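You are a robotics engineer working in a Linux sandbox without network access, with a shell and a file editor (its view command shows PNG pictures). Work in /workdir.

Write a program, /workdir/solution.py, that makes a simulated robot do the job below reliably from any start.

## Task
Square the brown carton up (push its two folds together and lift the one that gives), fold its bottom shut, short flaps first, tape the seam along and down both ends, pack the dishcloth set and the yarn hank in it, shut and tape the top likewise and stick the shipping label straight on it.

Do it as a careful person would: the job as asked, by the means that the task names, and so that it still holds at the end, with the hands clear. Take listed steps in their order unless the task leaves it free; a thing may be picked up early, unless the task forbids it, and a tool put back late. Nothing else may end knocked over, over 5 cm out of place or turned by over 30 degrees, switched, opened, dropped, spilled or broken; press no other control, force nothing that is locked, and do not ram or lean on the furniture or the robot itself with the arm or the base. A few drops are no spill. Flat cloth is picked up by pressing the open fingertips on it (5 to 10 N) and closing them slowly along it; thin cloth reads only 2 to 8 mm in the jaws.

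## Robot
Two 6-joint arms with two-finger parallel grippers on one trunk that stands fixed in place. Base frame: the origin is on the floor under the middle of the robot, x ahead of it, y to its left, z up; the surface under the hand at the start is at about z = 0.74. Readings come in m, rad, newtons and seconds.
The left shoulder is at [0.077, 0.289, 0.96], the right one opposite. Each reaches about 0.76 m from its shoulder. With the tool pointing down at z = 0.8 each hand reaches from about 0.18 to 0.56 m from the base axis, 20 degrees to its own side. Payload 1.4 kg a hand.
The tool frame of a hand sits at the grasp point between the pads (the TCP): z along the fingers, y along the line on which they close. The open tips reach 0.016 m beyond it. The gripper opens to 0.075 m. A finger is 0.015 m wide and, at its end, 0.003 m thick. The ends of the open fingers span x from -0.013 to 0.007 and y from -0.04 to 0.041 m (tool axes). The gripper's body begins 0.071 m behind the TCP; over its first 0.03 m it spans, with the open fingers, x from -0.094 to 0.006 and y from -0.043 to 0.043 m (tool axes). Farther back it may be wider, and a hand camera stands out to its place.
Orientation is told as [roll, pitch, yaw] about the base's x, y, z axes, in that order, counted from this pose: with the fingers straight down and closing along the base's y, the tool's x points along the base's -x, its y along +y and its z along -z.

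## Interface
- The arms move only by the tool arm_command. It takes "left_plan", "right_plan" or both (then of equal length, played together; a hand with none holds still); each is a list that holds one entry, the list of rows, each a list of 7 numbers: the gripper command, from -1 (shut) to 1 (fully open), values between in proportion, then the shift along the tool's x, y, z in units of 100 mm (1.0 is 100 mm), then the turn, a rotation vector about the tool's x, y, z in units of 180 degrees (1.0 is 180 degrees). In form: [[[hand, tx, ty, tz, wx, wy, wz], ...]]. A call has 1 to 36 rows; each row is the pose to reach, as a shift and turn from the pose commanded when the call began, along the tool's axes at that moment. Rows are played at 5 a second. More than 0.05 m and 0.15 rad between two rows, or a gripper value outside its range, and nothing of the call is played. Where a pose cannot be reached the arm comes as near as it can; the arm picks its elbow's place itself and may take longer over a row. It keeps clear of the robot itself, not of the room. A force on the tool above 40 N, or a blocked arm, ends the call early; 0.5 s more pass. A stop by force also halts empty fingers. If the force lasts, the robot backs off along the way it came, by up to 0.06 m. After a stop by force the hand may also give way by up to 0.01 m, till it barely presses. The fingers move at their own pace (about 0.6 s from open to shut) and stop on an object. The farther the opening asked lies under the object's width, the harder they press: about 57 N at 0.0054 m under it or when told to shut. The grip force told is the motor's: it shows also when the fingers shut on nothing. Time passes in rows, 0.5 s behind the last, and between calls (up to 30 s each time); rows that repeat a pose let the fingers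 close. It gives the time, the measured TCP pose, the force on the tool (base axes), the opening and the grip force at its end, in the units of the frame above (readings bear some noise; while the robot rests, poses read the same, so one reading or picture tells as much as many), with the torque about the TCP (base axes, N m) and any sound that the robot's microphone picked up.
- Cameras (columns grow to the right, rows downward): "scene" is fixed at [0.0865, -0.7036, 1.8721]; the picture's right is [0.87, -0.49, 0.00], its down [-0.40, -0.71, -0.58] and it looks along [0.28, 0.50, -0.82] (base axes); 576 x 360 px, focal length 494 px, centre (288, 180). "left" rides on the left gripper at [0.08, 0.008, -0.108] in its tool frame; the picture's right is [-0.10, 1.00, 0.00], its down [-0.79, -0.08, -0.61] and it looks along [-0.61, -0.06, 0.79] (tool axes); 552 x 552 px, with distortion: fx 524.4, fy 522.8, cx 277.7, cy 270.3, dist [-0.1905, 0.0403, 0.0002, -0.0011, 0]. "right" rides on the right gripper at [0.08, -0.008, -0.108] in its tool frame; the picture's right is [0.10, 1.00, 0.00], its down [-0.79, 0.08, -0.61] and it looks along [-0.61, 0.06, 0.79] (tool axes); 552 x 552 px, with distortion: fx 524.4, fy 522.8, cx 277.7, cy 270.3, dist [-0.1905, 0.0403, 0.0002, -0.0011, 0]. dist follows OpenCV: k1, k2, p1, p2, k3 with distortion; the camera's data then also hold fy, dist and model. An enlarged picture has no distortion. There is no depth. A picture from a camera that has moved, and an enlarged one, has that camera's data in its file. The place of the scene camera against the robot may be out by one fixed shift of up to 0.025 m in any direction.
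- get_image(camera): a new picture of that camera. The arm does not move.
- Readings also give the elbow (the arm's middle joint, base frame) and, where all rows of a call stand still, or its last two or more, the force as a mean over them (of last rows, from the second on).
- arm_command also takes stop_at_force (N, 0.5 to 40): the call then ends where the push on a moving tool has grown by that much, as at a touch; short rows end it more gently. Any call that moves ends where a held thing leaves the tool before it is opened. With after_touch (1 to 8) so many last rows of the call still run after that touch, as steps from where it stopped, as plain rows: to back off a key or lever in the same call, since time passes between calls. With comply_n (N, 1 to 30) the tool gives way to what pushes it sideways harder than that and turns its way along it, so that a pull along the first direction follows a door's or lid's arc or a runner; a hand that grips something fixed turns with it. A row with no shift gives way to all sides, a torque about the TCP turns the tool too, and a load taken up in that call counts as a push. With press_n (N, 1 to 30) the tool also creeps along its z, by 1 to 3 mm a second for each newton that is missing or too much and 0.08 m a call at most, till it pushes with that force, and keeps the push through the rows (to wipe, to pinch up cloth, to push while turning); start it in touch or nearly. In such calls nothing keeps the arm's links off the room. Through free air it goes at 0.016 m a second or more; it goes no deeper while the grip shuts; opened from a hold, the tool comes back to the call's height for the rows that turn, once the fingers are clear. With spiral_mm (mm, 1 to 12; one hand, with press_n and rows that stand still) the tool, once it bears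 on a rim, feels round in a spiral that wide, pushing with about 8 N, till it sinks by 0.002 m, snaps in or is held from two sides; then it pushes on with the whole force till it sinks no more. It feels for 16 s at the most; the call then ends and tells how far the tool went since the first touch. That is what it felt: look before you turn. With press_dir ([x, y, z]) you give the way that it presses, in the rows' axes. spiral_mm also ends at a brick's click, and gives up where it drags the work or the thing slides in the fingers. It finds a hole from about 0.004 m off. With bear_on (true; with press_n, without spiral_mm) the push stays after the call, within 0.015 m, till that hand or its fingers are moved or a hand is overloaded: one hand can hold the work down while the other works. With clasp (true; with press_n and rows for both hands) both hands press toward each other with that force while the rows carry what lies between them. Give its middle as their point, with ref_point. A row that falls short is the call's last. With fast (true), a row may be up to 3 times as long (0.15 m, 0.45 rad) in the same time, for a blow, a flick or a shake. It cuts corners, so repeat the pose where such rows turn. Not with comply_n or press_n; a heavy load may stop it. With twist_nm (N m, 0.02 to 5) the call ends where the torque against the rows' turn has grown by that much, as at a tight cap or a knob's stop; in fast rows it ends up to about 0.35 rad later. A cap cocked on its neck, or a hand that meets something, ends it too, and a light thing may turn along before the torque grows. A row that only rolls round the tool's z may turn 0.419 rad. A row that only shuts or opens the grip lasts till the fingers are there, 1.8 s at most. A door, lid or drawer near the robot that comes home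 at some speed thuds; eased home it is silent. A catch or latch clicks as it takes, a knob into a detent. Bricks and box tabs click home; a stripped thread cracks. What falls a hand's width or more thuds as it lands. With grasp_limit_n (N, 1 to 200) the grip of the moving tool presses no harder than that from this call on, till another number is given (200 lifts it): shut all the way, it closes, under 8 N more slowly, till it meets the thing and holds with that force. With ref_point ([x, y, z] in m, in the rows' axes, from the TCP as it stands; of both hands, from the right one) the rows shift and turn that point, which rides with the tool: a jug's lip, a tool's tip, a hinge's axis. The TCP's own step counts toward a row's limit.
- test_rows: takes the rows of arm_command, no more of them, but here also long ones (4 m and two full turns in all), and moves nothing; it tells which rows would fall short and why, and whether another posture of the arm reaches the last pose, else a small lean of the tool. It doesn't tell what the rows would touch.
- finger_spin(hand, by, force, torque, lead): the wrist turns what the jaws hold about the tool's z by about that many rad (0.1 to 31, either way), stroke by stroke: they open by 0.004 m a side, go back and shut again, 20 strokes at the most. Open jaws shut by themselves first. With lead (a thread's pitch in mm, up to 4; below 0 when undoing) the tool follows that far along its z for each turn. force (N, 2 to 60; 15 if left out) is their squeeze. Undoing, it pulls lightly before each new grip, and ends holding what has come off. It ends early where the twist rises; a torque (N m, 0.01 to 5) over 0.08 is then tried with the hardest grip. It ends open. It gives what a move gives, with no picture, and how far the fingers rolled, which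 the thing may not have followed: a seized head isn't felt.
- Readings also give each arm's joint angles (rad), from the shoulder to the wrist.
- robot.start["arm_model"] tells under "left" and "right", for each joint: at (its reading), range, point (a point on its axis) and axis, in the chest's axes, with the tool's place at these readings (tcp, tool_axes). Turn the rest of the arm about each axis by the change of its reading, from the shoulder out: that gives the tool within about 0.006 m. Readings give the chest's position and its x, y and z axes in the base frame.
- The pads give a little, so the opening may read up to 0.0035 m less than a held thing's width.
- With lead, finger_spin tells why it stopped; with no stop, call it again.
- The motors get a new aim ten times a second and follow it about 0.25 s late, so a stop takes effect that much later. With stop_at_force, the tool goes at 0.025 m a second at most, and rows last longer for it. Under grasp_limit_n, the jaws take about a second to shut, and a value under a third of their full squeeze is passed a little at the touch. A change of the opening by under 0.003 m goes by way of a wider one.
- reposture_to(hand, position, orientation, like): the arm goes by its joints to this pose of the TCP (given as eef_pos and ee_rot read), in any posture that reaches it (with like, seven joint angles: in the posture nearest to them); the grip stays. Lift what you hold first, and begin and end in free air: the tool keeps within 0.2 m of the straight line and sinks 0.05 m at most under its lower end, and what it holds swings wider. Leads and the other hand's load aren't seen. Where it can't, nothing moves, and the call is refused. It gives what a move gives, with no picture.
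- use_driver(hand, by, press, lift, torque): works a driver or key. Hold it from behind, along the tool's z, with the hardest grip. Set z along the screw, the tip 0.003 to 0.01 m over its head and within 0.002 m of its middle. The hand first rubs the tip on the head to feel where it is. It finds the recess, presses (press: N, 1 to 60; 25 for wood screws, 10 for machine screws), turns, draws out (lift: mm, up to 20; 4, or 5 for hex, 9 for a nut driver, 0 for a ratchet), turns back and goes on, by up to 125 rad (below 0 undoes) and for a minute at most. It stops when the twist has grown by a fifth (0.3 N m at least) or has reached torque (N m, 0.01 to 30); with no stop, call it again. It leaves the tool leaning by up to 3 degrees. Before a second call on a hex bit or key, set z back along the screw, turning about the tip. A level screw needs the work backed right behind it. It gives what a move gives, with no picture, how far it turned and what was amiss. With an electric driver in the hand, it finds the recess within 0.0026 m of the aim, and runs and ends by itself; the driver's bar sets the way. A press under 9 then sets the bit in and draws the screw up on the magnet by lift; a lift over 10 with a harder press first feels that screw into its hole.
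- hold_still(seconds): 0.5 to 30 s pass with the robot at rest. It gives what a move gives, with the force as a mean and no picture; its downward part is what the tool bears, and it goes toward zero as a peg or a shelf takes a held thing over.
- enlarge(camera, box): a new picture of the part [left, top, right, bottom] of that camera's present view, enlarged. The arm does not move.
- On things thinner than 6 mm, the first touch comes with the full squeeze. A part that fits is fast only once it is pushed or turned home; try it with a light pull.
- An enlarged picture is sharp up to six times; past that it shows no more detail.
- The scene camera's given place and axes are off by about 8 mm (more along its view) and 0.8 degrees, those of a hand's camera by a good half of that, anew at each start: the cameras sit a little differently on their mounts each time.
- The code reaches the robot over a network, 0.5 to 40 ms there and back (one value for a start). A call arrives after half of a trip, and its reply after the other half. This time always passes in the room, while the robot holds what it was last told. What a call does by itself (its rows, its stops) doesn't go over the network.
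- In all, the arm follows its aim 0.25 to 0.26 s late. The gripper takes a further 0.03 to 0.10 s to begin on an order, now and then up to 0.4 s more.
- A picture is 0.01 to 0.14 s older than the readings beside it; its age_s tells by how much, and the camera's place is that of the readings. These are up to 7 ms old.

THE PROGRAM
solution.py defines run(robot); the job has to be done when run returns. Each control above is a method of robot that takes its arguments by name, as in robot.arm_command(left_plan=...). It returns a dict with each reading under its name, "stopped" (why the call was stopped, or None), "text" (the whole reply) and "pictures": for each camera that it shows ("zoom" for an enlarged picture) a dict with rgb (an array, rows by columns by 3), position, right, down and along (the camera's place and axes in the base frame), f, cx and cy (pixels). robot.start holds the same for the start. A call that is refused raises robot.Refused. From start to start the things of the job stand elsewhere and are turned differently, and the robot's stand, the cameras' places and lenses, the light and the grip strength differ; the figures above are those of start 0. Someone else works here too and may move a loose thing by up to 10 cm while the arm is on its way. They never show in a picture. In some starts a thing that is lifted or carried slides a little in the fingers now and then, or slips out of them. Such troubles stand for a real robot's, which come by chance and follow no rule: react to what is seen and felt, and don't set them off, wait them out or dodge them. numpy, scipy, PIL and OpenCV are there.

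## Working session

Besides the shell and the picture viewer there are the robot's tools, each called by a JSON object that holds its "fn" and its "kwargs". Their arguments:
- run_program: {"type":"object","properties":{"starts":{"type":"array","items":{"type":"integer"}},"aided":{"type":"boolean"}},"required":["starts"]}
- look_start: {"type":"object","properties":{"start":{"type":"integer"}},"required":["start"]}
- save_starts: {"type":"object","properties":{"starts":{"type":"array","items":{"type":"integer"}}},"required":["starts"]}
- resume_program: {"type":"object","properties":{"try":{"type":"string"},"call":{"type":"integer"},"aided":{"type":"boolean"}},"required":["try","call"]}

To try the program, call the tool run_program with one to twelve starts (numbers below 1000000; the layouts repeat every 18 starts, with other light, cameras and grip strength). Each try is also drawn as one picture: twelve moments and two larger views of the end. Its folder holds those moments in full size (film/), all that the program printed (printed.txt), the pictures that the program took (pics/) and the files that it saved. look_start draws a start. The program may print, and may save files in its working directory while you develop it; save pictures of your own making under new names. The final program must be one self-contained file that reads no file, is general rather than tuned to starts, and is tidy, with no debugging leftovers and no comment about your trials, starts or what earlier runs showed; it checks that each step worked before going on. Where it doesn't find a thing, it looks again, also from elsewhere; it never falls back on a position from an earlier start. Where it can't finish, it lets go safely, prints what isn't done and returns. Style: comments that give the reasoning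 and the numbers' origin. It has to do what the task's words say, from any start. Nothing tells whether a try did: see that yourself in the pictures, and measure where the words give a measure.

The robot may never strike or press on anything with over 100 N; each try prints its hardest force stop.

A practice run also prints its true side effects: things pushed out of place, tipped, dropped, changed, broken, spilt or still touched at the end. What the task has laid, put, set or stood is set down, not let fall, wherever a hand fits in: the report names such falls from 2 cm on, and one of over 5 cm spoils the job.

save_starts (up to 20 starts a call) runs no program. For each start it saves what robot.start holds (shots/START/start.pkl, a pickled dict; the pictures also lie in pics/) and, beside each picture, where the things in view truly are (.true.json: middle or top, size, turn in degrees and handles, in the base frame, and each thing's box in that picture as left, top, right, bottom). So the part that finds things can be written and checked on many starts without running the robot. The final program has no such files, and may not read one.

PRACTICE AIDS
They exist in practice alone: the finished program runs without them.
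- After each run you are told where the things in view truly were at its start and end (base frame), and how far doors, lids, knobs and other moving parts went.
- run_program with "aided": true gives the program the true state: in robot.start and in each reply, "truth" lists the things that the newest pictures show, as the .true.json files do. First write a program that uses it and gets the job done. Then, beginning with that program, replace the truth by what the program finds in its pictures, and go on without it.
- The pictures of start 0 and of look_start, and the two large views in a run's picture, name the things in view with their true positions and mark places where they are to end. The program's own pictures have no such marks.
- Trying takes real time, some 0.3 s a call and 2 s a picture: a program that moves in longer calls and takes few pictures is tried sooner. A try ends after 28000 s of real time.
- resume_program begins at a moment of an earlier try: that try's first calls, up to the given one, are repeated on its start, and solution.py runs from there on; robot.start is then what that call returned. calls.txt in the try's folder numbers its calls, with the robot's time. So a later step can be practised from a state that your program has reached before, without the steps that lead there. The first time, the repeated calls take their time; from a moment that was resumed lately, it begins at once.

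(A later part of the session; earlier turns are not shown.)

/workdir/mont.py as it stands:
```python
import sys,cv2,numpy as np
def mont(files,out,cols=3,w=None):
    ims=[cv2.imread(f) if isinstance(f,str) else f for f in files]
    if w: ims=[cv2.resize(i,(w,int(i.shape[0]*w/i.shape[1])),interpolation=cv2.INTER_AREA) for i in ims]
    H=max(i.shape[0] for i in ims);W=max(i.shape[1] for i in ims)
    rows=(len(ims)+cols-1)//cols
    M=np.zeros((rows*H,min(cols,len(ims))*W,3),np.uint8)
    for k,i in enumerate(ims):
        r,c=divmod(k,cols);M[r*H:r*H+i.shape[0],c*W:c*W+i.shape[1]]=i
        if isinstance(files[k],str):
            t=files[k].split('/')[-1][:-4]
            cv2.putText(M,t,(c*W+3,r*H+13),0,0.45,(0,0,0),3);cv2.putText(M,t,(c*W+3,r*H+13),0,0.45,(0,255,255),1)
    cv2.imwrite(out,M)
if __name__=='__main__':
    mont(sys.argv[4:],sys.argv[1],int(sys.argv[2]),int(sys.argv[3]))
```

```bash
cd /workdir && cat src/9_job.py dev.py build.py; cat /tmp/t5.py; cat pr.sh w.sh
```

```text
# ------------------------------------------------------------------- the job

def lack(distance, wanted):
    return max(wanted - distance, 0)


class Job:
    def __init__(self, robot):
        self.arms = arms = Arms(robot)
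        self.bench = bench = Bench(robot, arms)
        self.handling = Handling(arms, bench)
        self.carton = Carton(arms, bench)
        self.taping = Taping(arms, bench, self.handling)
        self.labelling = Labelling(arms, bench, self.handling)
        self.spot = self.open_spot = self.flat_spot = None
        self.needed = []  # the room that the carton and the left hand need
        self.wall_angle = 0

    def steps(self):
        def shutting(face, height):
            return [(f"folding the {face}'s short flaps", partial(self.fold_short_flaps, height)),
                    (f"folding the {face}'s long flaps", partial(self.fold_long_flaps, height)),
                    ("turning the carton for the gun", partial(self.turn, height, TAPING_YAW)),
                    (f"taping the {face}", partial(self.tape, height)),
                    ("turning the carton back", partial(self.turn, height, 0))]

        return [
            ("finding the things", self.plan),
            ("laying the flat carton ready", self.lay_ready),
            ("squaring the carton up", self.square_up),
            ("turning it bottom up", partial(self.tumble, HINGE, TUBE, standing(BOTTOM_UP))),
            *shutting("bottom", BOTTOM_UP),
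            ("laying it on its side", partial(self.tumble, TUBE, HINGE, lying_shut())),
            ("turning it top up", partial(self.tumble, HINGE, TOP_UP / 2, standing(TOP_UP))),
            ("packing the dishcloth set", partial(self.pack, CLOTHS, -1)),
            ("packing the yarn hank", partial(self.pack, YARN, 1)),
            *shutting("top", TOP_UP),
            ("sticking the label on", self.label)]

    def attempt(self, step, tries=3):
        """Do a step; after a setback, draw back, look, and do it again."""
        try:
            step()
        except Setback as setback:
            print("Setback:", setback)
            dbg('SETBACK', where_of(setback), setback, true())  # dev
            if tries == 1:
                raise
            self.let_go()
            if self.spot is not None:
                self.bench.see_carton()
            self.attempt(step, tries - 1)

    def let_go(self):
        """Take the hands off the work and lay down what they hold."""
        for hand in (RIGHT, LEFT):
            self.arms.back_off(hand)
        if self.arms.load[RIGHT] is GUN_LOAD:
            self.taping.put_gun_back()
        if self.handling.held:
            self.handling.set_down(self.needed)

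    def _air(self, points, names=(GUN, LABEL, "leaflet")):
        return min(block.distance(points).min()
                   for name in names for block in self.arms.room[name])

    def _choose_spot(self):
        """Where the carton is to be shut and taped: as near as the table, the
        gun, the feeder and the leaflet allow to (0.42, -0.02), where both
        arms have the most to spare in their joints."""
        def cost(spot):
            point = spot[:3, 3]
            x, y, _ = point
            crowding = (lack(self._air(point, [GUN]), 0.16) + lack(self._air(point, [LABEL]), 0.2)
                        + lack(self._air(point, ["leaflet"]), 0.2)
                        + lack(x - self.bench.near_edge, 0.115))
            return 5 * crowding + np.hypot(x - 0.42, y + 0.02)
        spots = [on_table(x, y, np.degrees(np.arctan2(y, x))) for x, y in product(
            np.arange(0.36, 0.52, 0.01), np.arange(-0.12, 0.13, 0.01))]
        self.spot = min(spots, key=cost)
        # To reach into it from above, the left arm needs it a little nearer.
        x, y = max(self.spot[0, 3] - 0.02, 0.395), max(self.spot[1, 3], 0.05)
        self.open_spot = on_table(x, y, 70 * y)  # this turn spares both wrists alike

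    def _choose_flat_spot(self):
        """Where the flat carton is to be opened: near the spot, with room for
        the right hand beside it."""
        outline = corners(np.r_[-TUBE:TUBE:7j], np.r_[FOLD:END:7j], (0,))

        def cost(frame):
            hand = self.carton.at_right_fold(frame, 10, 0, 0.02)
            gap = self.arms.gaps(RIGHT, joints_of(RIGHT, hand)[0], 0,
                                 (FLAT, CLOTHS, YARN, "table", "arm")).min()
            crowding = (lack(self._air(apply(frame, outline)), 0.025) + lack(gap, 0.02)
                        + lack(frame[0, 3] - self.bench.near_edge, 0.1))
            return 8 * crowding + apart(frame, at(y=0.08) @ self.spot)
        self.flat_spot = min((on_table(x, y) for x, y in product(
            np.arange(0.34, 0.53, 0.015), np.arange(-0.05, 0.25, 0.015))), key=cost)

    def plan(self):
        self.bench.survey()
        self._choose_spot()
        self._choose_flat_spot()
        dbg('spots', xy(self.spot), xy(self.open_spot), xy(self.flat_spot))  # dev

    def make_room(self, flat_spot):
        """Move the items out of the way of the carton and the left hand."""
        self.needed = [Block(self.spot, (-0.14, -0.14, 0), (0.14, 0.14, 0.1)),
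                       Block(self.open_spot, (-TUBE, -END, 0), (TUBE, 0.16, 0.1)),
                       Block(flat_spot, (-TUBE, FOLD, 0), (TUBE, 0.19, 0.1)),
                       Block(flat_spot, (-0.02, 0, 0), (0.1, 0.28, 0.1))]
        for name in (CLOTHS, YARN, CLOTHS):  # the first may have waited for the second's place
            points = self.arms.room[name][0].points(7)
            if min(block.distance(points).min() for block in self.needed) < 0.005:
                self.handling.take_item(name, ANY_GRASP)
                self.handling.set_down(self.needed)

    def lay_ready(self):
        self.make_room(self.flat_spot)
        for _ in range(6):
            self.bench.locate(FLAT)
            frame = self.bench.carton
            if apart(frame, self.flat_spot) < 0.02 and abs(yaw_of(frame)) < 6:
                return
            self.carton.slide(self.flat_spot)
        raise Setback("the flat carton did not slide")

    def square_up(self):
        for _ in range(6):
            if self.wall_angle < 6:
                self.lay_ready()
            self.make_room(self.bench.carton)
            if self.wall_angle < 20:
                self.carton.push_folds_together()
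            else:
                self.carton.fold_over(self.wall_angle)
            self.wall_angle, = self.bench.see_carton(tube, (30 if self.wall_angle < 20 else 88,))
            if 78 < self.wall_angle < 102:
                return
        raise Setback("the carton did not stay square")

    def tumble(self, height, new_height, shape):
        self.carton.carry(self.open_spot, height, new_height)
        self.bench.note_carton(self.open_spot, shape)
        self.bench.see_carton()

    def bring(self, goal, height):
        """Carry the standing carton to a frame, unless it is there."""
        for _ in range(3):
            off = inverse(goal) @ self.bench.carton
            if apart(off, at()) < 0.018 and abs(yaw_of(off)) < 5:
                break
            self.carton.carry(goal, height - 0.04)
            self.bench.note_carton(goal, self.bench.shape)
            self.bench.see_carton()

    def turn(self, height, yaw):
        self.bring(self.spot @ rz(yaw), height)

    def fold_short_flaps(self, height):
        self.bring(self.open_spot, height)
        self.carton.fold_short_flaps(height)
        self.bench.see_carton(partial(standing, height, 68))

    def fold_long_flaps(self, height):
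        self.bring(self.open_spot, height)
        self.carton.fold_long_flaps(height)
        self.bench.see_carton(partial(standing, height, 87, 52, 52))

    def tape(self, height):
        top = self.bench.carton @ at(z=height)
        self.taping.hold_shut(top)
        self.bench.note_carton(self.bench.carton, standing(height, 90, 90, 90))
        self.taping.take_gun()
        self.taping.lay(top)
        self.taping.put_gun_back()
        self.bench.see_carton()

    def pack(self, name, side):
        if not self.handling.within_reach(name, UPRIGHT_GRASP):
            self.handling.take_item(name, ANY_GRASP)
            self.handling.set_down([])
        self.bring(self.open_spot, TOP_UP)
        self.handling.pack(name, side)
        self.bench.see_carton()

    def label(self):
        self.labelling.stick(self.bench.carton @ at(z=TOP_UP))
        self.bench.see_carton()


def run(robot):
    job = Job(robot)
    steps = job.steps()
    try:
        while steps:
            job.attempt(steps[0][1])
            del steps[0]
        print("The carton is packed, taped and labelled.")
    except (Setback, robot.Refused):
        print("Not done:", "; ".join(what for what, _ in steps))
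        with suppress(Setback, robot.Refused):
            job.let_go()




# ======================= dev harness (not part of the solution) ==============
import pickle, builtins, traceback, time, base64, zlib, io
np.set_printoptions(precision=3, suppress=True, linewidth=200)
_out = open('out.txt', 'w')
class Spy:
    def __init__(s, robot, n):
        s.r, s.n, s.start, s.Refused, s.truth, s.log, s.t = robot, n, robot.start, robot.Refused, {}, [], 0
        s.note('start', robot.start)
    def note(s, name, r):
        for t in r.get('truth') or []: s.truth[t['name'].replace('brown carton ', '')] = gauged(dict(t, n=s.n))
        s.t = r.get('t', s.t)
        s.log.append((s.n, name, where(), {k: v for k, v in r.items() if k not in ('pictures', 'arm_model')}))
        for k, v in r.items():
            if 'out of reach' in k or (k in ('stopped', 'heard') and v): dbg('!!', where(), k[:22], str(v)[:130])
    def __getattr__(s, name):
        def call(**k):
            s.n += 1
            try: r = getattr(s.r, name)(**k)
            except s.Refused as e: dbg('REFUSED', name, where(), e); raise
            s.note(name, r); return r
        return call
JOB = None
def gauged(t):
    G = getattr(JOB, 'gauge', None)
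    if G is not None:
        if 'centre' in t: t['centre'] = apply(G, t['centre']).round(3).tolist()
        if 'handles' in t: t['handles'] = apply(G, t['handles']).round(3).tolist()
        if t.get('yaw') is not None: t['yaw'] = round(float(t['yaw'] + yaw_of(G)), 1)
    return t
def find_gauge(job):
    P = [(t['handles'][0][:2] if 'handles' in t else t['centre'][:2], f[:2, 3]) for n, f in job.bench.place.items() if (t := SPY.truth.get({GUN: 'red tape gun', LABEL: 'shipping label', FLAT: 'brown carton'}.get(n, n)))]
    if len(P) < 2: return
    a, b = (np.array(P) @ (1, 1j)).T; w = np.vdot(a - a.mean(), b - b.mean()); w /= abs(w); s = b.mean() - w * a.mean(); job.gauge = at(s.real, s.imag) @ rz(np.degrees(np.angle(w)))
    dbg('gauge', np.round(1000 * (b.mean() - a.mean())), np.degrees(np.angle(w)), 'res', (1000 * (b - w * a - s)).round())
    for t in SPY.truth.values(): gauged(t)
def where():
    return '>'.join(f'{f.name}:{f.lineno}' for f in traceback.extract_stack() if f.filename == traceback.extract_stack()[-1].filename and f.lineno < DEV0 and f.name not in ('_play', 'move', '_command'))[-70:]
SPY = None
def where_of(e): return '>'.join(f'{f.name}:{f.lineno}' for f in traceback.extract_tb(e.__traceback__) if f.lineno < DEV0 and f.name not in ('_play', 'move', '_run', 'attempt'))
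def inhand(hand, name, hold):
    v = JOB.bench.look(hand); t = true(name); F = JOB.arms.pose(hand) @ inverse(hold)
    if not hasattr(v, 'rgb'): return
    T = SPY.truth.get({'tape gun': 'red tape gun'}.get(name, name))
    dbg('inhand', name, JOB.arms.opening(hand), *([(1000 * apply(inverse(F), p)).round() for p in [T['centre']] + T.get('handles', [])] + [t[-1]] if T else []))
    snap('inhand', v, *[(F, l[1]) for l in THINGS[name].looks], extra=(name,))
def dbg(*a): builtins.print(f'[{SPY.n if SPY else 0}]', *[round(x, 4) if isinstance(x, (float, np.floating)) else x for x in a], file=_out, flush=True)
def xy(f): return None if f is None else (round(float(f[0, 3]), 3), round(float(f[1, 3]), 3), round(float(yaw_of(f)), 1))
def true(name='carton'):
    T = SPY.truth
    if name == 'carton':
        c = T.get('brown carton', {}); now = lambda k: round(T[k]['now']) if T.get(k, {}).get('n') == SPY.n else '-'
        m = [T[k]['centre'] for k in ('left wall', 'right wall') if T.get(k, {}).get('n') == SPY.n]
        mid = None if len(m) < 2 else (*np.mean(m, 0).round(3).tolist(), round(float(np.degrees(np.arctan2(m[1][0] - m[0][0], m[0][1] - m[1][1]))), 1))
        ws = [w for w in (now('left wall'), now('right wall')) if w != '-'] or ['-']
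        return ('T ' + (f"mid{mid} " if mid else '') + (f"fw{c['centre']}{c['yaw']:.0f} t{c.get('tilt')} " if c.get('n') == SPY.n else '') + f"wall {ws[0]} " + ' '.join(e[0] + str([now(f'{k} {e} flap') for k in ('left', 'right', 'front', 'back')]).replace("'", '') for e in ('bottom', 'top'))).replace(', ', ',').replace('(0.', '(.').replace('[0.', '[.').replace(',0.', ',.')
    t = T.get({'tape gun': 'red tape gun', 'label': 'shipping label'}.get(name, name))
    return t and ('T', t['handles'][0] if 'handles' in t else t['centre'], t['yaw'], t['tilt'], '' if t['n'] == SPY.n else 'old')
def snap(tag, view, *overlays, extra=None):
    im = view.rgb[..., ::-1].copy()
    for frame, shape in overlays:
        for p in shape: cv2.polylines(im, [cv2.convexHull(np.int32(np.clip(view.pixels(apply(frame, p)), -9999, 9999)))], True, (0, 255, 255), 1)
    cv2.imwrite(f'dbg_{SPY.n:03d}_{tag}.jpg', im)
    pickle.dump(dict(args=view.args, open=view.open > 0, extra=extra, truth=SPY.truth, n=SPY.n, reply=[l[3] for l in SPY.log if 'left_eef_pos' in l[3]][-1], frames=[o[0] for o in overlays]), open(f'dbg_{SPY.n:03d}_{tag}.pkl', 'wb'))
def _patch(cls, name):
    def deco(f):
        old = getattr(cls, name); setattr(cls, name, lambda s, *a, **k: f(old, s, *a, **k))
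    return deco
@_patch(View, '__init__')
def _(old, s, p, *a):
    old(s, p, *a); s.rgb = p['rgb'].copy(); s.args = (p, np.copy(a[0]), a[1])
    if 'dist' in p:
        K = np.diag([p['f'], p['fy'], 1.]); K[:2, 2] = s.centre; s.rgb = cv2.undistort(s.rgb, K, np.array(p['dist'], float))
@_patch(View, 'settle')
def _(old, s, name, *a):
    f = old(s, name, *a); dbg('find', name, 'hand' if s.size[0] > 400 else 'scene', xy(f), str(true(name))[:75])
    snap('find_' + name[:4], s, *([(f, l[1]) for l in THINGS[name].looks] if f is not None else []), extra=(name, *a)); return f
_warned = set()
@_patch(Arms, '_command')
def _(old, s, hand, pose, push):
    q, m = s.solve(hand, pose)
    if m < -.03 and (SPY.n // 10, where(), hand) not in _warned: _warned.add((SPY.n // 10, where(), hand)); dbg('WARN reach', where(), hand, q.round(2), m)
    return old(s, hand, pose, push)
@_patch(Arms, '_route')
def _(old, s, hand, goal, opening):
    t = time.process_time(); r = old(s, hand, goal, opening); g = s.gaps(hand, r, opening)
    names = [n for n, b in s.room.items() for _ in b] + ['arm']; ends = s.gaps(hand, np.array([s.joints(hand), goal]), opening).min(0)
    bad = np.minimum(ends, .02) - g.min(0)
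    if bad.max() > .006 or g.min() < 0: i = g.min(0).argmin(); dbg('WARN route', where(), hand, names[i], g.min(), 'ends', ends[i], len(r), time.process_time() - t)
    return r
@_patch(Arms, 'choose')
def _(old, s, hand, options, poses_of, opening=None, touching=(), *a, **k):
    t = time.process_time(); o = old(s, hand, options, poses_of, opening, touching, *a, **k); q = joints_of(hand, poses_of(*o))[0]; m = s.solve(hand, poses_of(*o))[1]; g = s.gaps(hand, q, opening, touching)
    names = [n for n, b in s.room.items() for _ in b] + ['arm']
    dbg('WARN' if min(m.min() / .3, g.min() / AIR) < .15 else '', 'choose', where().split('>')[-1], hand[0], [round(float(v), 3) if np.ndim(v) == 0 else xy(v) for v in o], 'spare %.2f gap %.3f' % (m.min(), g.min()), names[g.reshape(-1, g.shape[-1]).min(0).argmin()], '%.1fs' % (time.process_time() - t)); return o
@_patch(Arms, '_play')
def _(old, s, commands, **o):
    import re
    w = where()
    if o or not (WATCH and re.search(WATCH[0], w)): return old(s, commands, **o)
    k = int(WATCH[1])
    for i in range(0, len(commands), k):
        try: played = old(s, commands[i:i + k])
        finally:
            b = JOB.bench
            for cam in WATCH[2:] or ['scene']:
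                v = b.zoom(b.carton[:3, 3] + (0, 0, .1), .5) if cam == 'scene' else b.look(cam)
                cv2.imwrite(f'w_{SPY.n:03d}.jpg', v.rgb[..., ::-1])
            dbg('w', w.split('>')[-1], *[f"{h[0]}{(1000 * s.tips(h, b.carton)).round().astype(int)}{np.round(s.reply[h + '_force']).astype(int)}".replace('  ', ' ').replace('  ', ' ') for h in SIDE], true())
        if s.reply['stopped'] or played < k: return i + played
    return len(commands)
class _P(pickle.Pickler):
    def persistent_id(s, o): return 'robot' if o is SPY else o.__name__ if isinstance(o, type) and globals().get(o.__name__) is o else None
class _U(pickle.Unpickler):
    def persistent_load(s, k): return SPY if k == 'robot' else globals()[k]
def run(robot):
    global SPY, JOB
    if STATE:
        n, first, blob = pickle.loads(zlib.decompress(base64.b64decode(STATE))); SPY = Spy(robot, n)
        job = _U(io.BytesIO(blob)).load(); job.arms.reply = robot.start
    else: SPY = Spy(robot, 0); first = 0; job = Job(SPY)
    JOB = job
    try:
        for i, (what, step) in enumerate(job.steps()):
            if i < first: continue
            if i > first:
                SPY.hold_still(seconds=.5); f = io.BytesIO(); sc = job.bench.scene; keep = sc.__dict__; rp = job.arms.reply
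                sc.__dict__ = {k: v for k, v in keep.items() if k != 'args' and np.size(v) < 99}; job.arms.reply = None; _P(f).dump(job); sc.__dict__ = keep; job.arms.reply = rp
                open(f'ck{i}', 'wb').write(base64.b64encode(zlib.compress(pickle.dumps((SPY.n, i, f.getvalue())))))
            dbg('== STEP', i, what, 't', SPY.t, 'cpu %.0f' % time.process_time())
            if i > LAST: break
            job.attempt(step)
            if i == 0: find_gauge(job)
        dbg('== DONE t', SPY.t, true())
    except Exception as e: dbg('== FAILED', repr(e), true(), '' if isinstance(e, Setback) else traceback.format_exc()[-900:])
    finally: pickle.dump(SPY.log, open('log.pkl', 'wb'))
"""build.py final | build.py [last step] [checkpoint file]; lines ending in '# dev' are dropped from the final build"""
import sys,glob,os
src=''.join(open(f).read() for f in sorted(glob.glob('src/[0-9]_*.py')))
if sys.argv[1:]==['final']:
    src=''.join(l for l in src.splitlines(True) if not l.rstrip().endswith('# dev')).rstrip()+'\n'
else:
    last=int(sys.argv[1]) if len(sys.argv)>1 else 99
    src+=f"DEV0={src.count(chr(10))+1};LAST={last};WATCH={os.environ.get('W','').split()};STATE={open(sys.argv[2]).read() if len(sys.argv)>2 else None!r}\n"+open('dev.py').read()+(open(os.environ['X']).read() if 'X' in os.environ else '')
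compile(src,'solution.py','exec');open('solution.py','w').write(src)
# static check: undefined globals and unknown attributes
import dis,builtins,types,ast,os,numpy,cv2
def walk(c):
    yield c
    for k in c.co_consts:
        if isinstance(k,types.CodeType): yield from walk(k)
top=compile(src,'solution.py','exec');ins=[(c,i) for c in walk(top) for i in dis.get_instructions(c)]
G={i.argval for c,i in ins if i.opname in('STORE_NAME','STORE_GLOBAL')}|set(dir(builtins))|{'__annotations__'}
from scipy.spatial.transform import Rotation
from scipy.spatial import cKDTree
A=G|{i.argval for c,i in ins if i.opname=='STORE_ATTR'}|{n.target.id for n in ast.walk(ast.parse(src)) if isinstance(n,ast.AnnAssign)}
for o in (numpy,numpy.ndarray,numpy.linalg,numpy.random,numpy.random.Generator,cv2,dict,list,set,str,Rotation,cKDTree): A|=set(dir(o))
A|=set('arm_command reposture_to get_image enlarge hold_still test_rows Refused x fun detectAndCompute pt knnMatch queryIdx trainIdx dump'.split())
N=src.count('\n',0,src.find('DEV0=')) if 'DEV0=' in src else 1e9
for c,i in ins:
    if c.co_firstlineno<N and i.positions.lineno and i.positions.lineno<N and (i.opname in('LOAD_GLOBAL','LOAD_NAME') and i.argval not in G or i.opname in('LOAD_ATTR','LOAD_METHOD') and i.argval not in A): print('UNKNOWN',i.argval,c.co_name,i.positions.lineno)
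import sys;sys.path.insert(0,'/workdir')
from lib import *
seen=set()
for f in sorted(sum([glob.glob(g) for g in sys.argv[1:]],[])):
    try: v=pview(f)
    except Exception as e: continue
    t=v.d['truth'].get('dishcloth set')
    if not t: continue
    fr=on_table(*t['centre'][:2],t['yaw']+180);k=(f.split('/')[1],v.size[0],round(v.scale(fr[:3,3])/100))
    if k in seen: continue
    seen.add(k)
    a=v.settle(CLOTHS,fr@at(.012,.008)@rz(4)) if v.scale(fr[:3,3])>2000 else v.find(CLOTHS,*((fr[:3,3],.1) if v.scale(fr[:3,3])>700 else (np.array([.45,.3,.74]),.4)))
    e=lambda a: None if a is None else (1000*(inverse(fr)@a)[:2,3]).round().tolist()+[round(yaw_of(inverse(fr)@a))]
    print(f[5:24],v.size[0],round(v.scale(fr[:3,3])),e(a),*[np.round(v.judge(fr if a is None else a,s,v.colour(c)),2) for c,s in THINGS[CLOTHS].looks])
#!/bin/bash
# pr.sh [grep regex] [width]: out.txt of all starts of the latest run (RUN=prefix to choose)
P=${RUN:-$(ls runs | sort -V | tail -1 | cut -d_ -f1)}
for d in $(ls -d runs/${P}* | sort -V); do echo "#### $d"; grep -E "${1:-.}" $d/out.txt | cut -c1-${2:-190}; done
#!/bin/bash
# w.sh cols width sed-range [glob]: montage of watch pictures of the latest run
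R=${RUN:-$(ls -d runs/* | sort -V | tail -1)}; rm -f v/a.png
python3 mont.py v/a.png ${1:-4} ${2:-400} $(ls $R/${4:-w_*}.jpg | sed -n "${3:-p}")
```

```bash
cd /workdir && python3 build.py && time python3 /tmp/t5.py 'runs/0[56]*/dbg_*find_dish.pkl'; cat lib.py | head -40; cat dry2.py dry_patch.py
```

```text
UNKNOWN lastindex _play 479
050_start0/dbg_088_ 360 473 [-7.0, 2.0, 0] [1.   0.89] [1.   0.62] [1.   0.36]
050_start0/dbg_089_ 360 1023 [-2.0, 3.0, 0] [1.   0.91] [1.  0.9] [1.   0.52]
050_start0/dbg_101_ 552 2550 [-4.0, -4.0, 0] [0.75 0.88] [1.  0.8] [0.5  0.47]
050_start13/dbg_092 360 431 None [1.   0.83] [1.  0.4] [1.   0.36]
050_start13/dbg_093 360 1024 [-4.0, 2.0, -1] [1.   0.88] [1.   0.87] [1.   0.28]
050_start13/dbg_105 552 2514 [-3.0, 1.0, 0] [0.75 0.86] [1.   0.79] [0.5  0.44]
059_start0/dbg_309_ 552 2586 [2.0, 5.0, 0] [0.75 0.32] [1.   0.83] [0.5  0.44]
059_start0/dbg_311_ 360 453 [-7.0, 3.0, -1] [1.   0.86] [1.   0.64] [1.   0.46]
059_start0/dbg_312_ 360 1030 [-3.0, 3.0, 0] [1.   0.98] [1.   0.88] [1.  0.5]
060_start0/dbg_309_ 552 2578 [2.0, 5.0, 0] [0.75 0.34] [1.   0.81] [0.5  0.43]
062_start1/dbg_089_ 360 430 [-9.0, -8.0, 0] [0.94 0.87] [1.   0.55] [1.   0.44]
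062_start1/dbg_090_ 360 1011 [-3.0, -9.0, 0] [1.  0.9] [1.   0.79] [1.   0.42]
062_start1/dbg_102_ 552 2454 None [0.75 0.57] [1.   0.73] [0.5  0.32]
062_start2/dbg_092_ 360 452 [-1.0, 6.0, 1] [0.69 0.9 ] [0.59 0.61] [1.   0.44]
062_start2/dbg_093_ 360 1047 [-1.0, 3.0, -1] [0.62 0.98] [0.5  0.93] [1.   0.83]
062_start2/dbg_103_ 552 2022 None [1.   0.29] [1.   0.12] [1.   0.32]
062_start2/dbg_105_ 360 437 None [0.5  0.75] [0. 0.] [0.88 0.25]
062_start2/dbg_108_ 552 1559 None [1.  0.1] [1. 0.] [1.   0.22]
062_start2/dbg_111_ 552 1409 [15.0, -6.0, -1] [1.   0.94] [1.   0.89] [1.  0.4]
062_start2/dbg_113_ 552 2658 [14.0, -4.0, -1] [0.75 0.85] [1.  0.8] [0.5  0.46]
062_start3/dbg_094_ 360 462 None [1.   0.82] [1.   0.48] [1.   0.25]
062_start3/dbg_095_ 360 1029 [6.0, 5.0, 0] [1.   0.86] [1.   0.78] [1.   0.35]
062_start3/dbg_106_ 552 2490 [12.0, 7.0, 0] [0.75 0.65] [0.5  0.67] [1.   0.46]
062_start4/dbg_094_ 360 461 [-7.0, -1.0, 0] [1.   0.89] [1.   0.64] [1.  0.3]
062_start4/dbg_095_ 360 1027 [-4.0, -1.0, 0] [1.   0.89] [1.   0.84] [1.   0.42]
062_start5/dbg_089_ 360 423 None [0. 0.] [0. 0.] [0. 0.]
062_start5/dbg_091_ 552 1584 None [0.25 0.66] [0. 0.] [0.25 0.5 ]
062_start5/dbg_093_ 552 1285 [-11.0, 3.0, -1] [1.   0.72] [1.   0.74] [1.   0.37]
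062_start6/dbg_091_ 360 469 [-6.0, 3.0, 0] [1.  0.9] [1.   0.73] [1.   0.41]
062_start6/dbg_092_ 360 1017 [-5.0, 2.0, 1] [1.   0.91] [1.  0.9] [1.   0.55]
062_start6/dbg_104_ 552 2514 [13.0, -4.0, 0] [0.75 0.82] [0.5  0.67] [1.   0.41]
062_start6/dbg_335_ 552 1843 None [0.75 0.57] [0.5 0.4] [1.   0.39]
062_start6/dbg_344_ 552 2858 None [0. 0.] [0. 0.] [0. 0.]
062_start6/dbg_347_ 360 1070 None [1.  0.3] [1.   0.82] [1.   0.08]
062_start6/dbg_349_ 552 1373 None [0.25 0.  ] [0.38 0.  ] [0. 0.]
062_start6/dbg_351_ 552 1608 None [0. 0.] [0. 0.] [0. 0.]
062_start6/dbg_353_ 552 1215 None [1. 0.] [1. 0.] [1. 0.]
062_start6/dbg_355_ 552 3423 None [0. 0.] [0. 0.] [0. 0.]
062_start6/dbg_367_ 552 1692 None [0. 0.] [0. 0.] [0. 0.]
062_start6/dbg_369_ 552 2623 None [0. 0.] [0. 0.] [0. 0.]
062_start6/dbg_378_ 552 3246 None [0. 0.] [0. 0.] [0. 0.]
062_start6/dbg_392_ 552 2663 None [0. 0.] [0. 0.] [0. 0.]
062_start7/dbg_092_ 360 465 None [0.38 0.46] [0.56 0.29] [0. 0.]
062_start7/dbg_093_ 360 980 None [0.38 0.62] [0.56 0.83] [0. 0.]
062_start7/dbg_103_ 552 2173 [-17.0, 6.0, -2] [1.   0.89] [1.  0.8] [1.  0.5]
062_start7/dbg_107_ 552 2136 [-16.0, 5.0, -1] [1.   0.82] [1.   0.81] [1.   0.49]
062_start8/dbg_091_ 360 485 None [1.   0.04] [1. 0.] [1. 0.]
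062_start8/dbg_092_ 360 1025 [81.0, -49.0, -1] [1.   0.79] [1.   0.74] [1.  0.5]
062_start8/dbg_104_ 552 2818 None [0.5  0.06] [1. 0.] [0.25 0.  ]
"""dev: import the program's parts"""
import glob,json,pickle,os,sys
os.chdir('/workdir')
exec(''.join(open(f).read() for f in sorted(glob.glob('src/[0-9]_*.py'))))
from ortho import load
from mont import mont
np.set_printoptions(precision=3,suppress=True,linewidth=200)
def view(f,off=0,tint=None):
    p=load(f);v=View(p,np.zeros(3)+off,tint);v.bgr=p['bgr']
    if 'dist' in p:
        K=np.diag([p['f'],p['fy'],1.]);K[:2,2]=v.centre;v.bgr=cv2.undistort(v.bgr,K,p['dist'])
    return v
def draw(v,frame,shape,col=(0,255,255)):
    for p in shape: cv2.polylines(v.bgr,[cv2.convexHull(np.int32(np.clip(v.pixels(apply(frame,p)),-9999,9999)))],True,col,1)
def xy(f): return None if f is None else (round(float(f[0,3]),3),round(float(f[1,3]),3),round(float(yaw_of(f)),1))
def truth0(n):
    T={}
    for k in('scene','left','right'):
        for t in json.load(open(f'shots/{n}/pics/000_{k}.true.json'))['things']:T[t['name']]=t
    return T
def true_frame(T,thing):
    k={'carton':'brown carton','tape gun':'red tape gun','label':'shipping label'}.get(thing.name,thing.name)
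    if k not in T: return None
    t=T[k]
    if thing.name=='tape gun': return on_table(*t['handles'][0][:2],t['yaw'])
    return on_table(*t['centre'][:2],t['yaw']+(90 if thing.name in('carton','label') else 0))
def pview(f):
    d=pickle.load(open(f,'rb'));p=d['args'][0];v=View(*d['args']);v.open=np.float32(d['open']);v.bgr=p['rgb'][...,::-1].copy();v.d=d
    if 'dist' in p:
        K=np.diag([p['f'],p['fy'],1.]);K[:2,2]=v.centre;v.bgr=cv2.undistort(v.bgr,K,np.array(p['dist'],float))
    v.rgb=v.bgr[...,::-1].copy();return v
def dbg(*a,**k): pass
snap=true=dbg
def loadck(f):
    import zlib,base64,io
    class U(pickle.Unpickler):
        def persistent_load(s,k): return None if k=='robot' else globals()[k]
    n,i,blob=pickle.loads(zlib.decompress(base64.b64decode(open(f).read())));job=U(io.BytesIO(blob)).load()
    L=pickle.load(open(os.path.dirname(f)+'/log.pkl','rb'));job.arms.reply=[r for m,_,_,r in L if m<=n and 'left_eef_pos' in r][-1];job.n=n
    return job
"""dry2.py ck [last] : run the program from a checkpoint with ideal arms and no vision; prints choices and tight spots"""
import sys,os,glob
ck=os.path.abspath(sys.argv[1]);last=int(sys.argv[2]) if len(sys.argv)>2 else 99
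src=''.join(open(f).read() for f in sorted(glob.glob('/workdir/src/[0-9]_*.py')))
for kv in os.environ.get('SUB','').split(';;'):
    if kv: a,b=kv.split('=>');assert a in src,a;src=src.replace(a,b)
src+=f"DEV0={src.count(chr(10))+1};LAST={last};WATCH=[];STATE={open(ck).read()!r}\n"+open('/workdir/dev.py').read()
d=f'/tmp/dry/{os.getpid()}';os.makedirs(d,exist_ok=True);os.chdir(d)
G={};exec(compile(src,'sol','exec'),G)
exec(open('/workdir/dry_patch.py').read(),G)
print(open('out.txt').read())
class Fake:
    class Refused(Exception): pass
    start={'stopped':None,'text':'',**{h+k:[0,0,0] for h in SIDE for k in('_force','_moment')}}
    def __getattr__(s,n):
        def f(**k):
            rows=max([len(v[0]) for kk,v in k.items() if kk.endswith('_plan')]+[0]);return dict(s.start,t=SPY.t+rows/5+.5)
        return f
Arms.pose=lambda s,h:s.aim[h];Arms._anchor=lambda s,h:None
def _op(s,h):
    w=where()
    return .022 if 'take_gun' in w or s.load[h].weight>4 else .003 if h==RIGHT else .052
Arms.opening=_op
WORST={}
@_patch(Arms,'_command')
def _(old,s,hand,pose,push):
    r=old(s,hand,pose,push);names=[n for n,b in s.room.items() for _ in b]+['arm']
    w=where().split('>');w=[x for x in w if x.split(':')[0] not in('<dictcomp>','<listcomp>','<lambda>')]
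    g=s.gaps(hand,s.joints(hand),None,(FLAT,'table',CLOTHS,YARN,GUN,LABEL) if any('take' in x for x in w) else (FLAT,'table'));m=s.solve(hand,pose)[1]
    if not any('travel' in x for x in w[-1:]) and FLAT in names: g[names.index(FLAT)]=1
    k=(SPY.step,'>'.join(w[-2:]),hand);e=WORST.setdefault(k,[9,None,9,None])
    if m<e[0]: e[:2]=m,s.joints(hand).round(2)
    if g.min()<e[2]: e[2:]=g.min(),names[g.argmin()]
    return r
_dbg=dbg
def dbg(*a):
    if a[0]=='== STEP': SPY.step=a[1]
    if a[0] in('WARN','','WARN route','spots','shift') or str(a[0]).startswith('=='): _dbg(*a)
true=lambda *a:'T wall 00'
snap=lambda *a,**k:None
class FV:
    def find(s,name,*a): return JOB.bench.place[name]
FV.settle=FV.find
Bench.look=Bench.zoom=lambda s,*a,**k:FV()
Bench.confirm_carton=lambda s:None
Bench.locate=lambda s,*a,**k:None
def _see(s,shape_of=None,angles=(),hands=SIDE):
    shape_of=shape_of or s.shape.copy
    s.carton_view(hands);s.note_carton(s.carton,shape_of(*angles));return angles
Bench.see_carton=_see
exec(open('/workdir/dry_extra.py').read()) if __import__('os').path.exists('/workdir/dry_extra.py') else 0
run(Fake())
for k,e in WORST.items():
    if e[0]<.05 or e[2]<.008: _dbg('TIGHT',*k,'spare %.2f'%e[0],e[1] if e[0]<.05 else '','gap %.3f'%e[2],e[3])
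real	0m36.386s
user	0m36.311s
sys	0m0.492s
```

```bash
cd /workdir && rm -f v/a.png && python3 mont.py v/a.png 4 400 runs/062_start1/dbg_102_find_dish.jpg runs/062_start3/dbg_106_find_dish.jpg runs/062_start6/dbg_104_find_dish.jpg runs/062_start7/dbg_107_find_dish.jpg $(ls runs/062_start[1467]/dbg_*inhand.jpg | head -8) && ls runs/062_start[1467]/dbg_*inhand.jpg | head -8; RUN=062 ./pr.sh 'inhand' 150
```

```text
runs/062_start1/dbg_111_inhand.jpg
runs/062_start1/dbg_113_inhand.jpg
runs/062_start4/dbg_190_inhand.jpg
runs/062_start4/dbg_192_inhand.jpg
runs/062_start6/dbg_108_inhand.jpg
runs/062_start6/dbg_111_inhand.jpg
runs/062_start6/dbg_120_inhand.jpg
runs/062_start6/dbg_122_inhand.jpg
#### runs/062_start1
[111] inhand dishcloth set 0.0547 [10. -4. 27.] 
[113] inhand dishcloth set 0.0547 [ 7.  2. 27.] 
#### runs/062_start2
[117] inhand dishcloth set 0.0541 [-13.   5.  25.] 
[119] inhand dishcloth set 0.0541 [-4. 19. 24.] 
[128] inhand yarn hank 0.0521 [-6. 13. 27.] 
[130] inhand yarn hank 0.0521 [ -1. -20.  29.] 
#### runs/062_start3
#### runs/062_start4
[190] inhand yarn hank 0.0518 [-10.   1.  28.] 
[192] inhand yarn hank 0.0518 [-12.   2.  27.] 
#### runs/062_start5
#### runs/062_start6
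[108] inhand dishcloth set 0.0546 [ 2.  4. 27.] 
[111] inhand dishcloth set 0.0546 [ 4. -3. 26.] 
[120] inhand yarn hank 0.0517 [ 3.  3. 27.] 
[122] inhand yarn hank 0.0517 [-2. -0. 28.] 
[247] inhand tape gun 0.0218 [84. 17. 30.] [-10.  -1.  30.] 
[250] inhand tape gun 0.0218 [77. 13. 33.] [-15.  -7.  34.] 
[274] inhand tape gun 0.0218 [84. 16. 30.] [-10.  -1.  30.] 
[326] inhand dishcloth set 0.0541 [ 2. -3. 29.] 
[330] inhand dishcloth set 0.0541 [ 2.  5. 32.] 
#### runs/062_start7
[111] inhand dishcloth set 0.0541 [64.  5. 29.] 
[113] inhand dishcloth set 0.0541 [ 67. -10.  29.] 
[122] inhand yarn hank 0.0519 [-15.  -3.  30.] 
[124] inhand yarn hank 0.0518 [-12. -11.  29.] 
#### runs/062_start8
```

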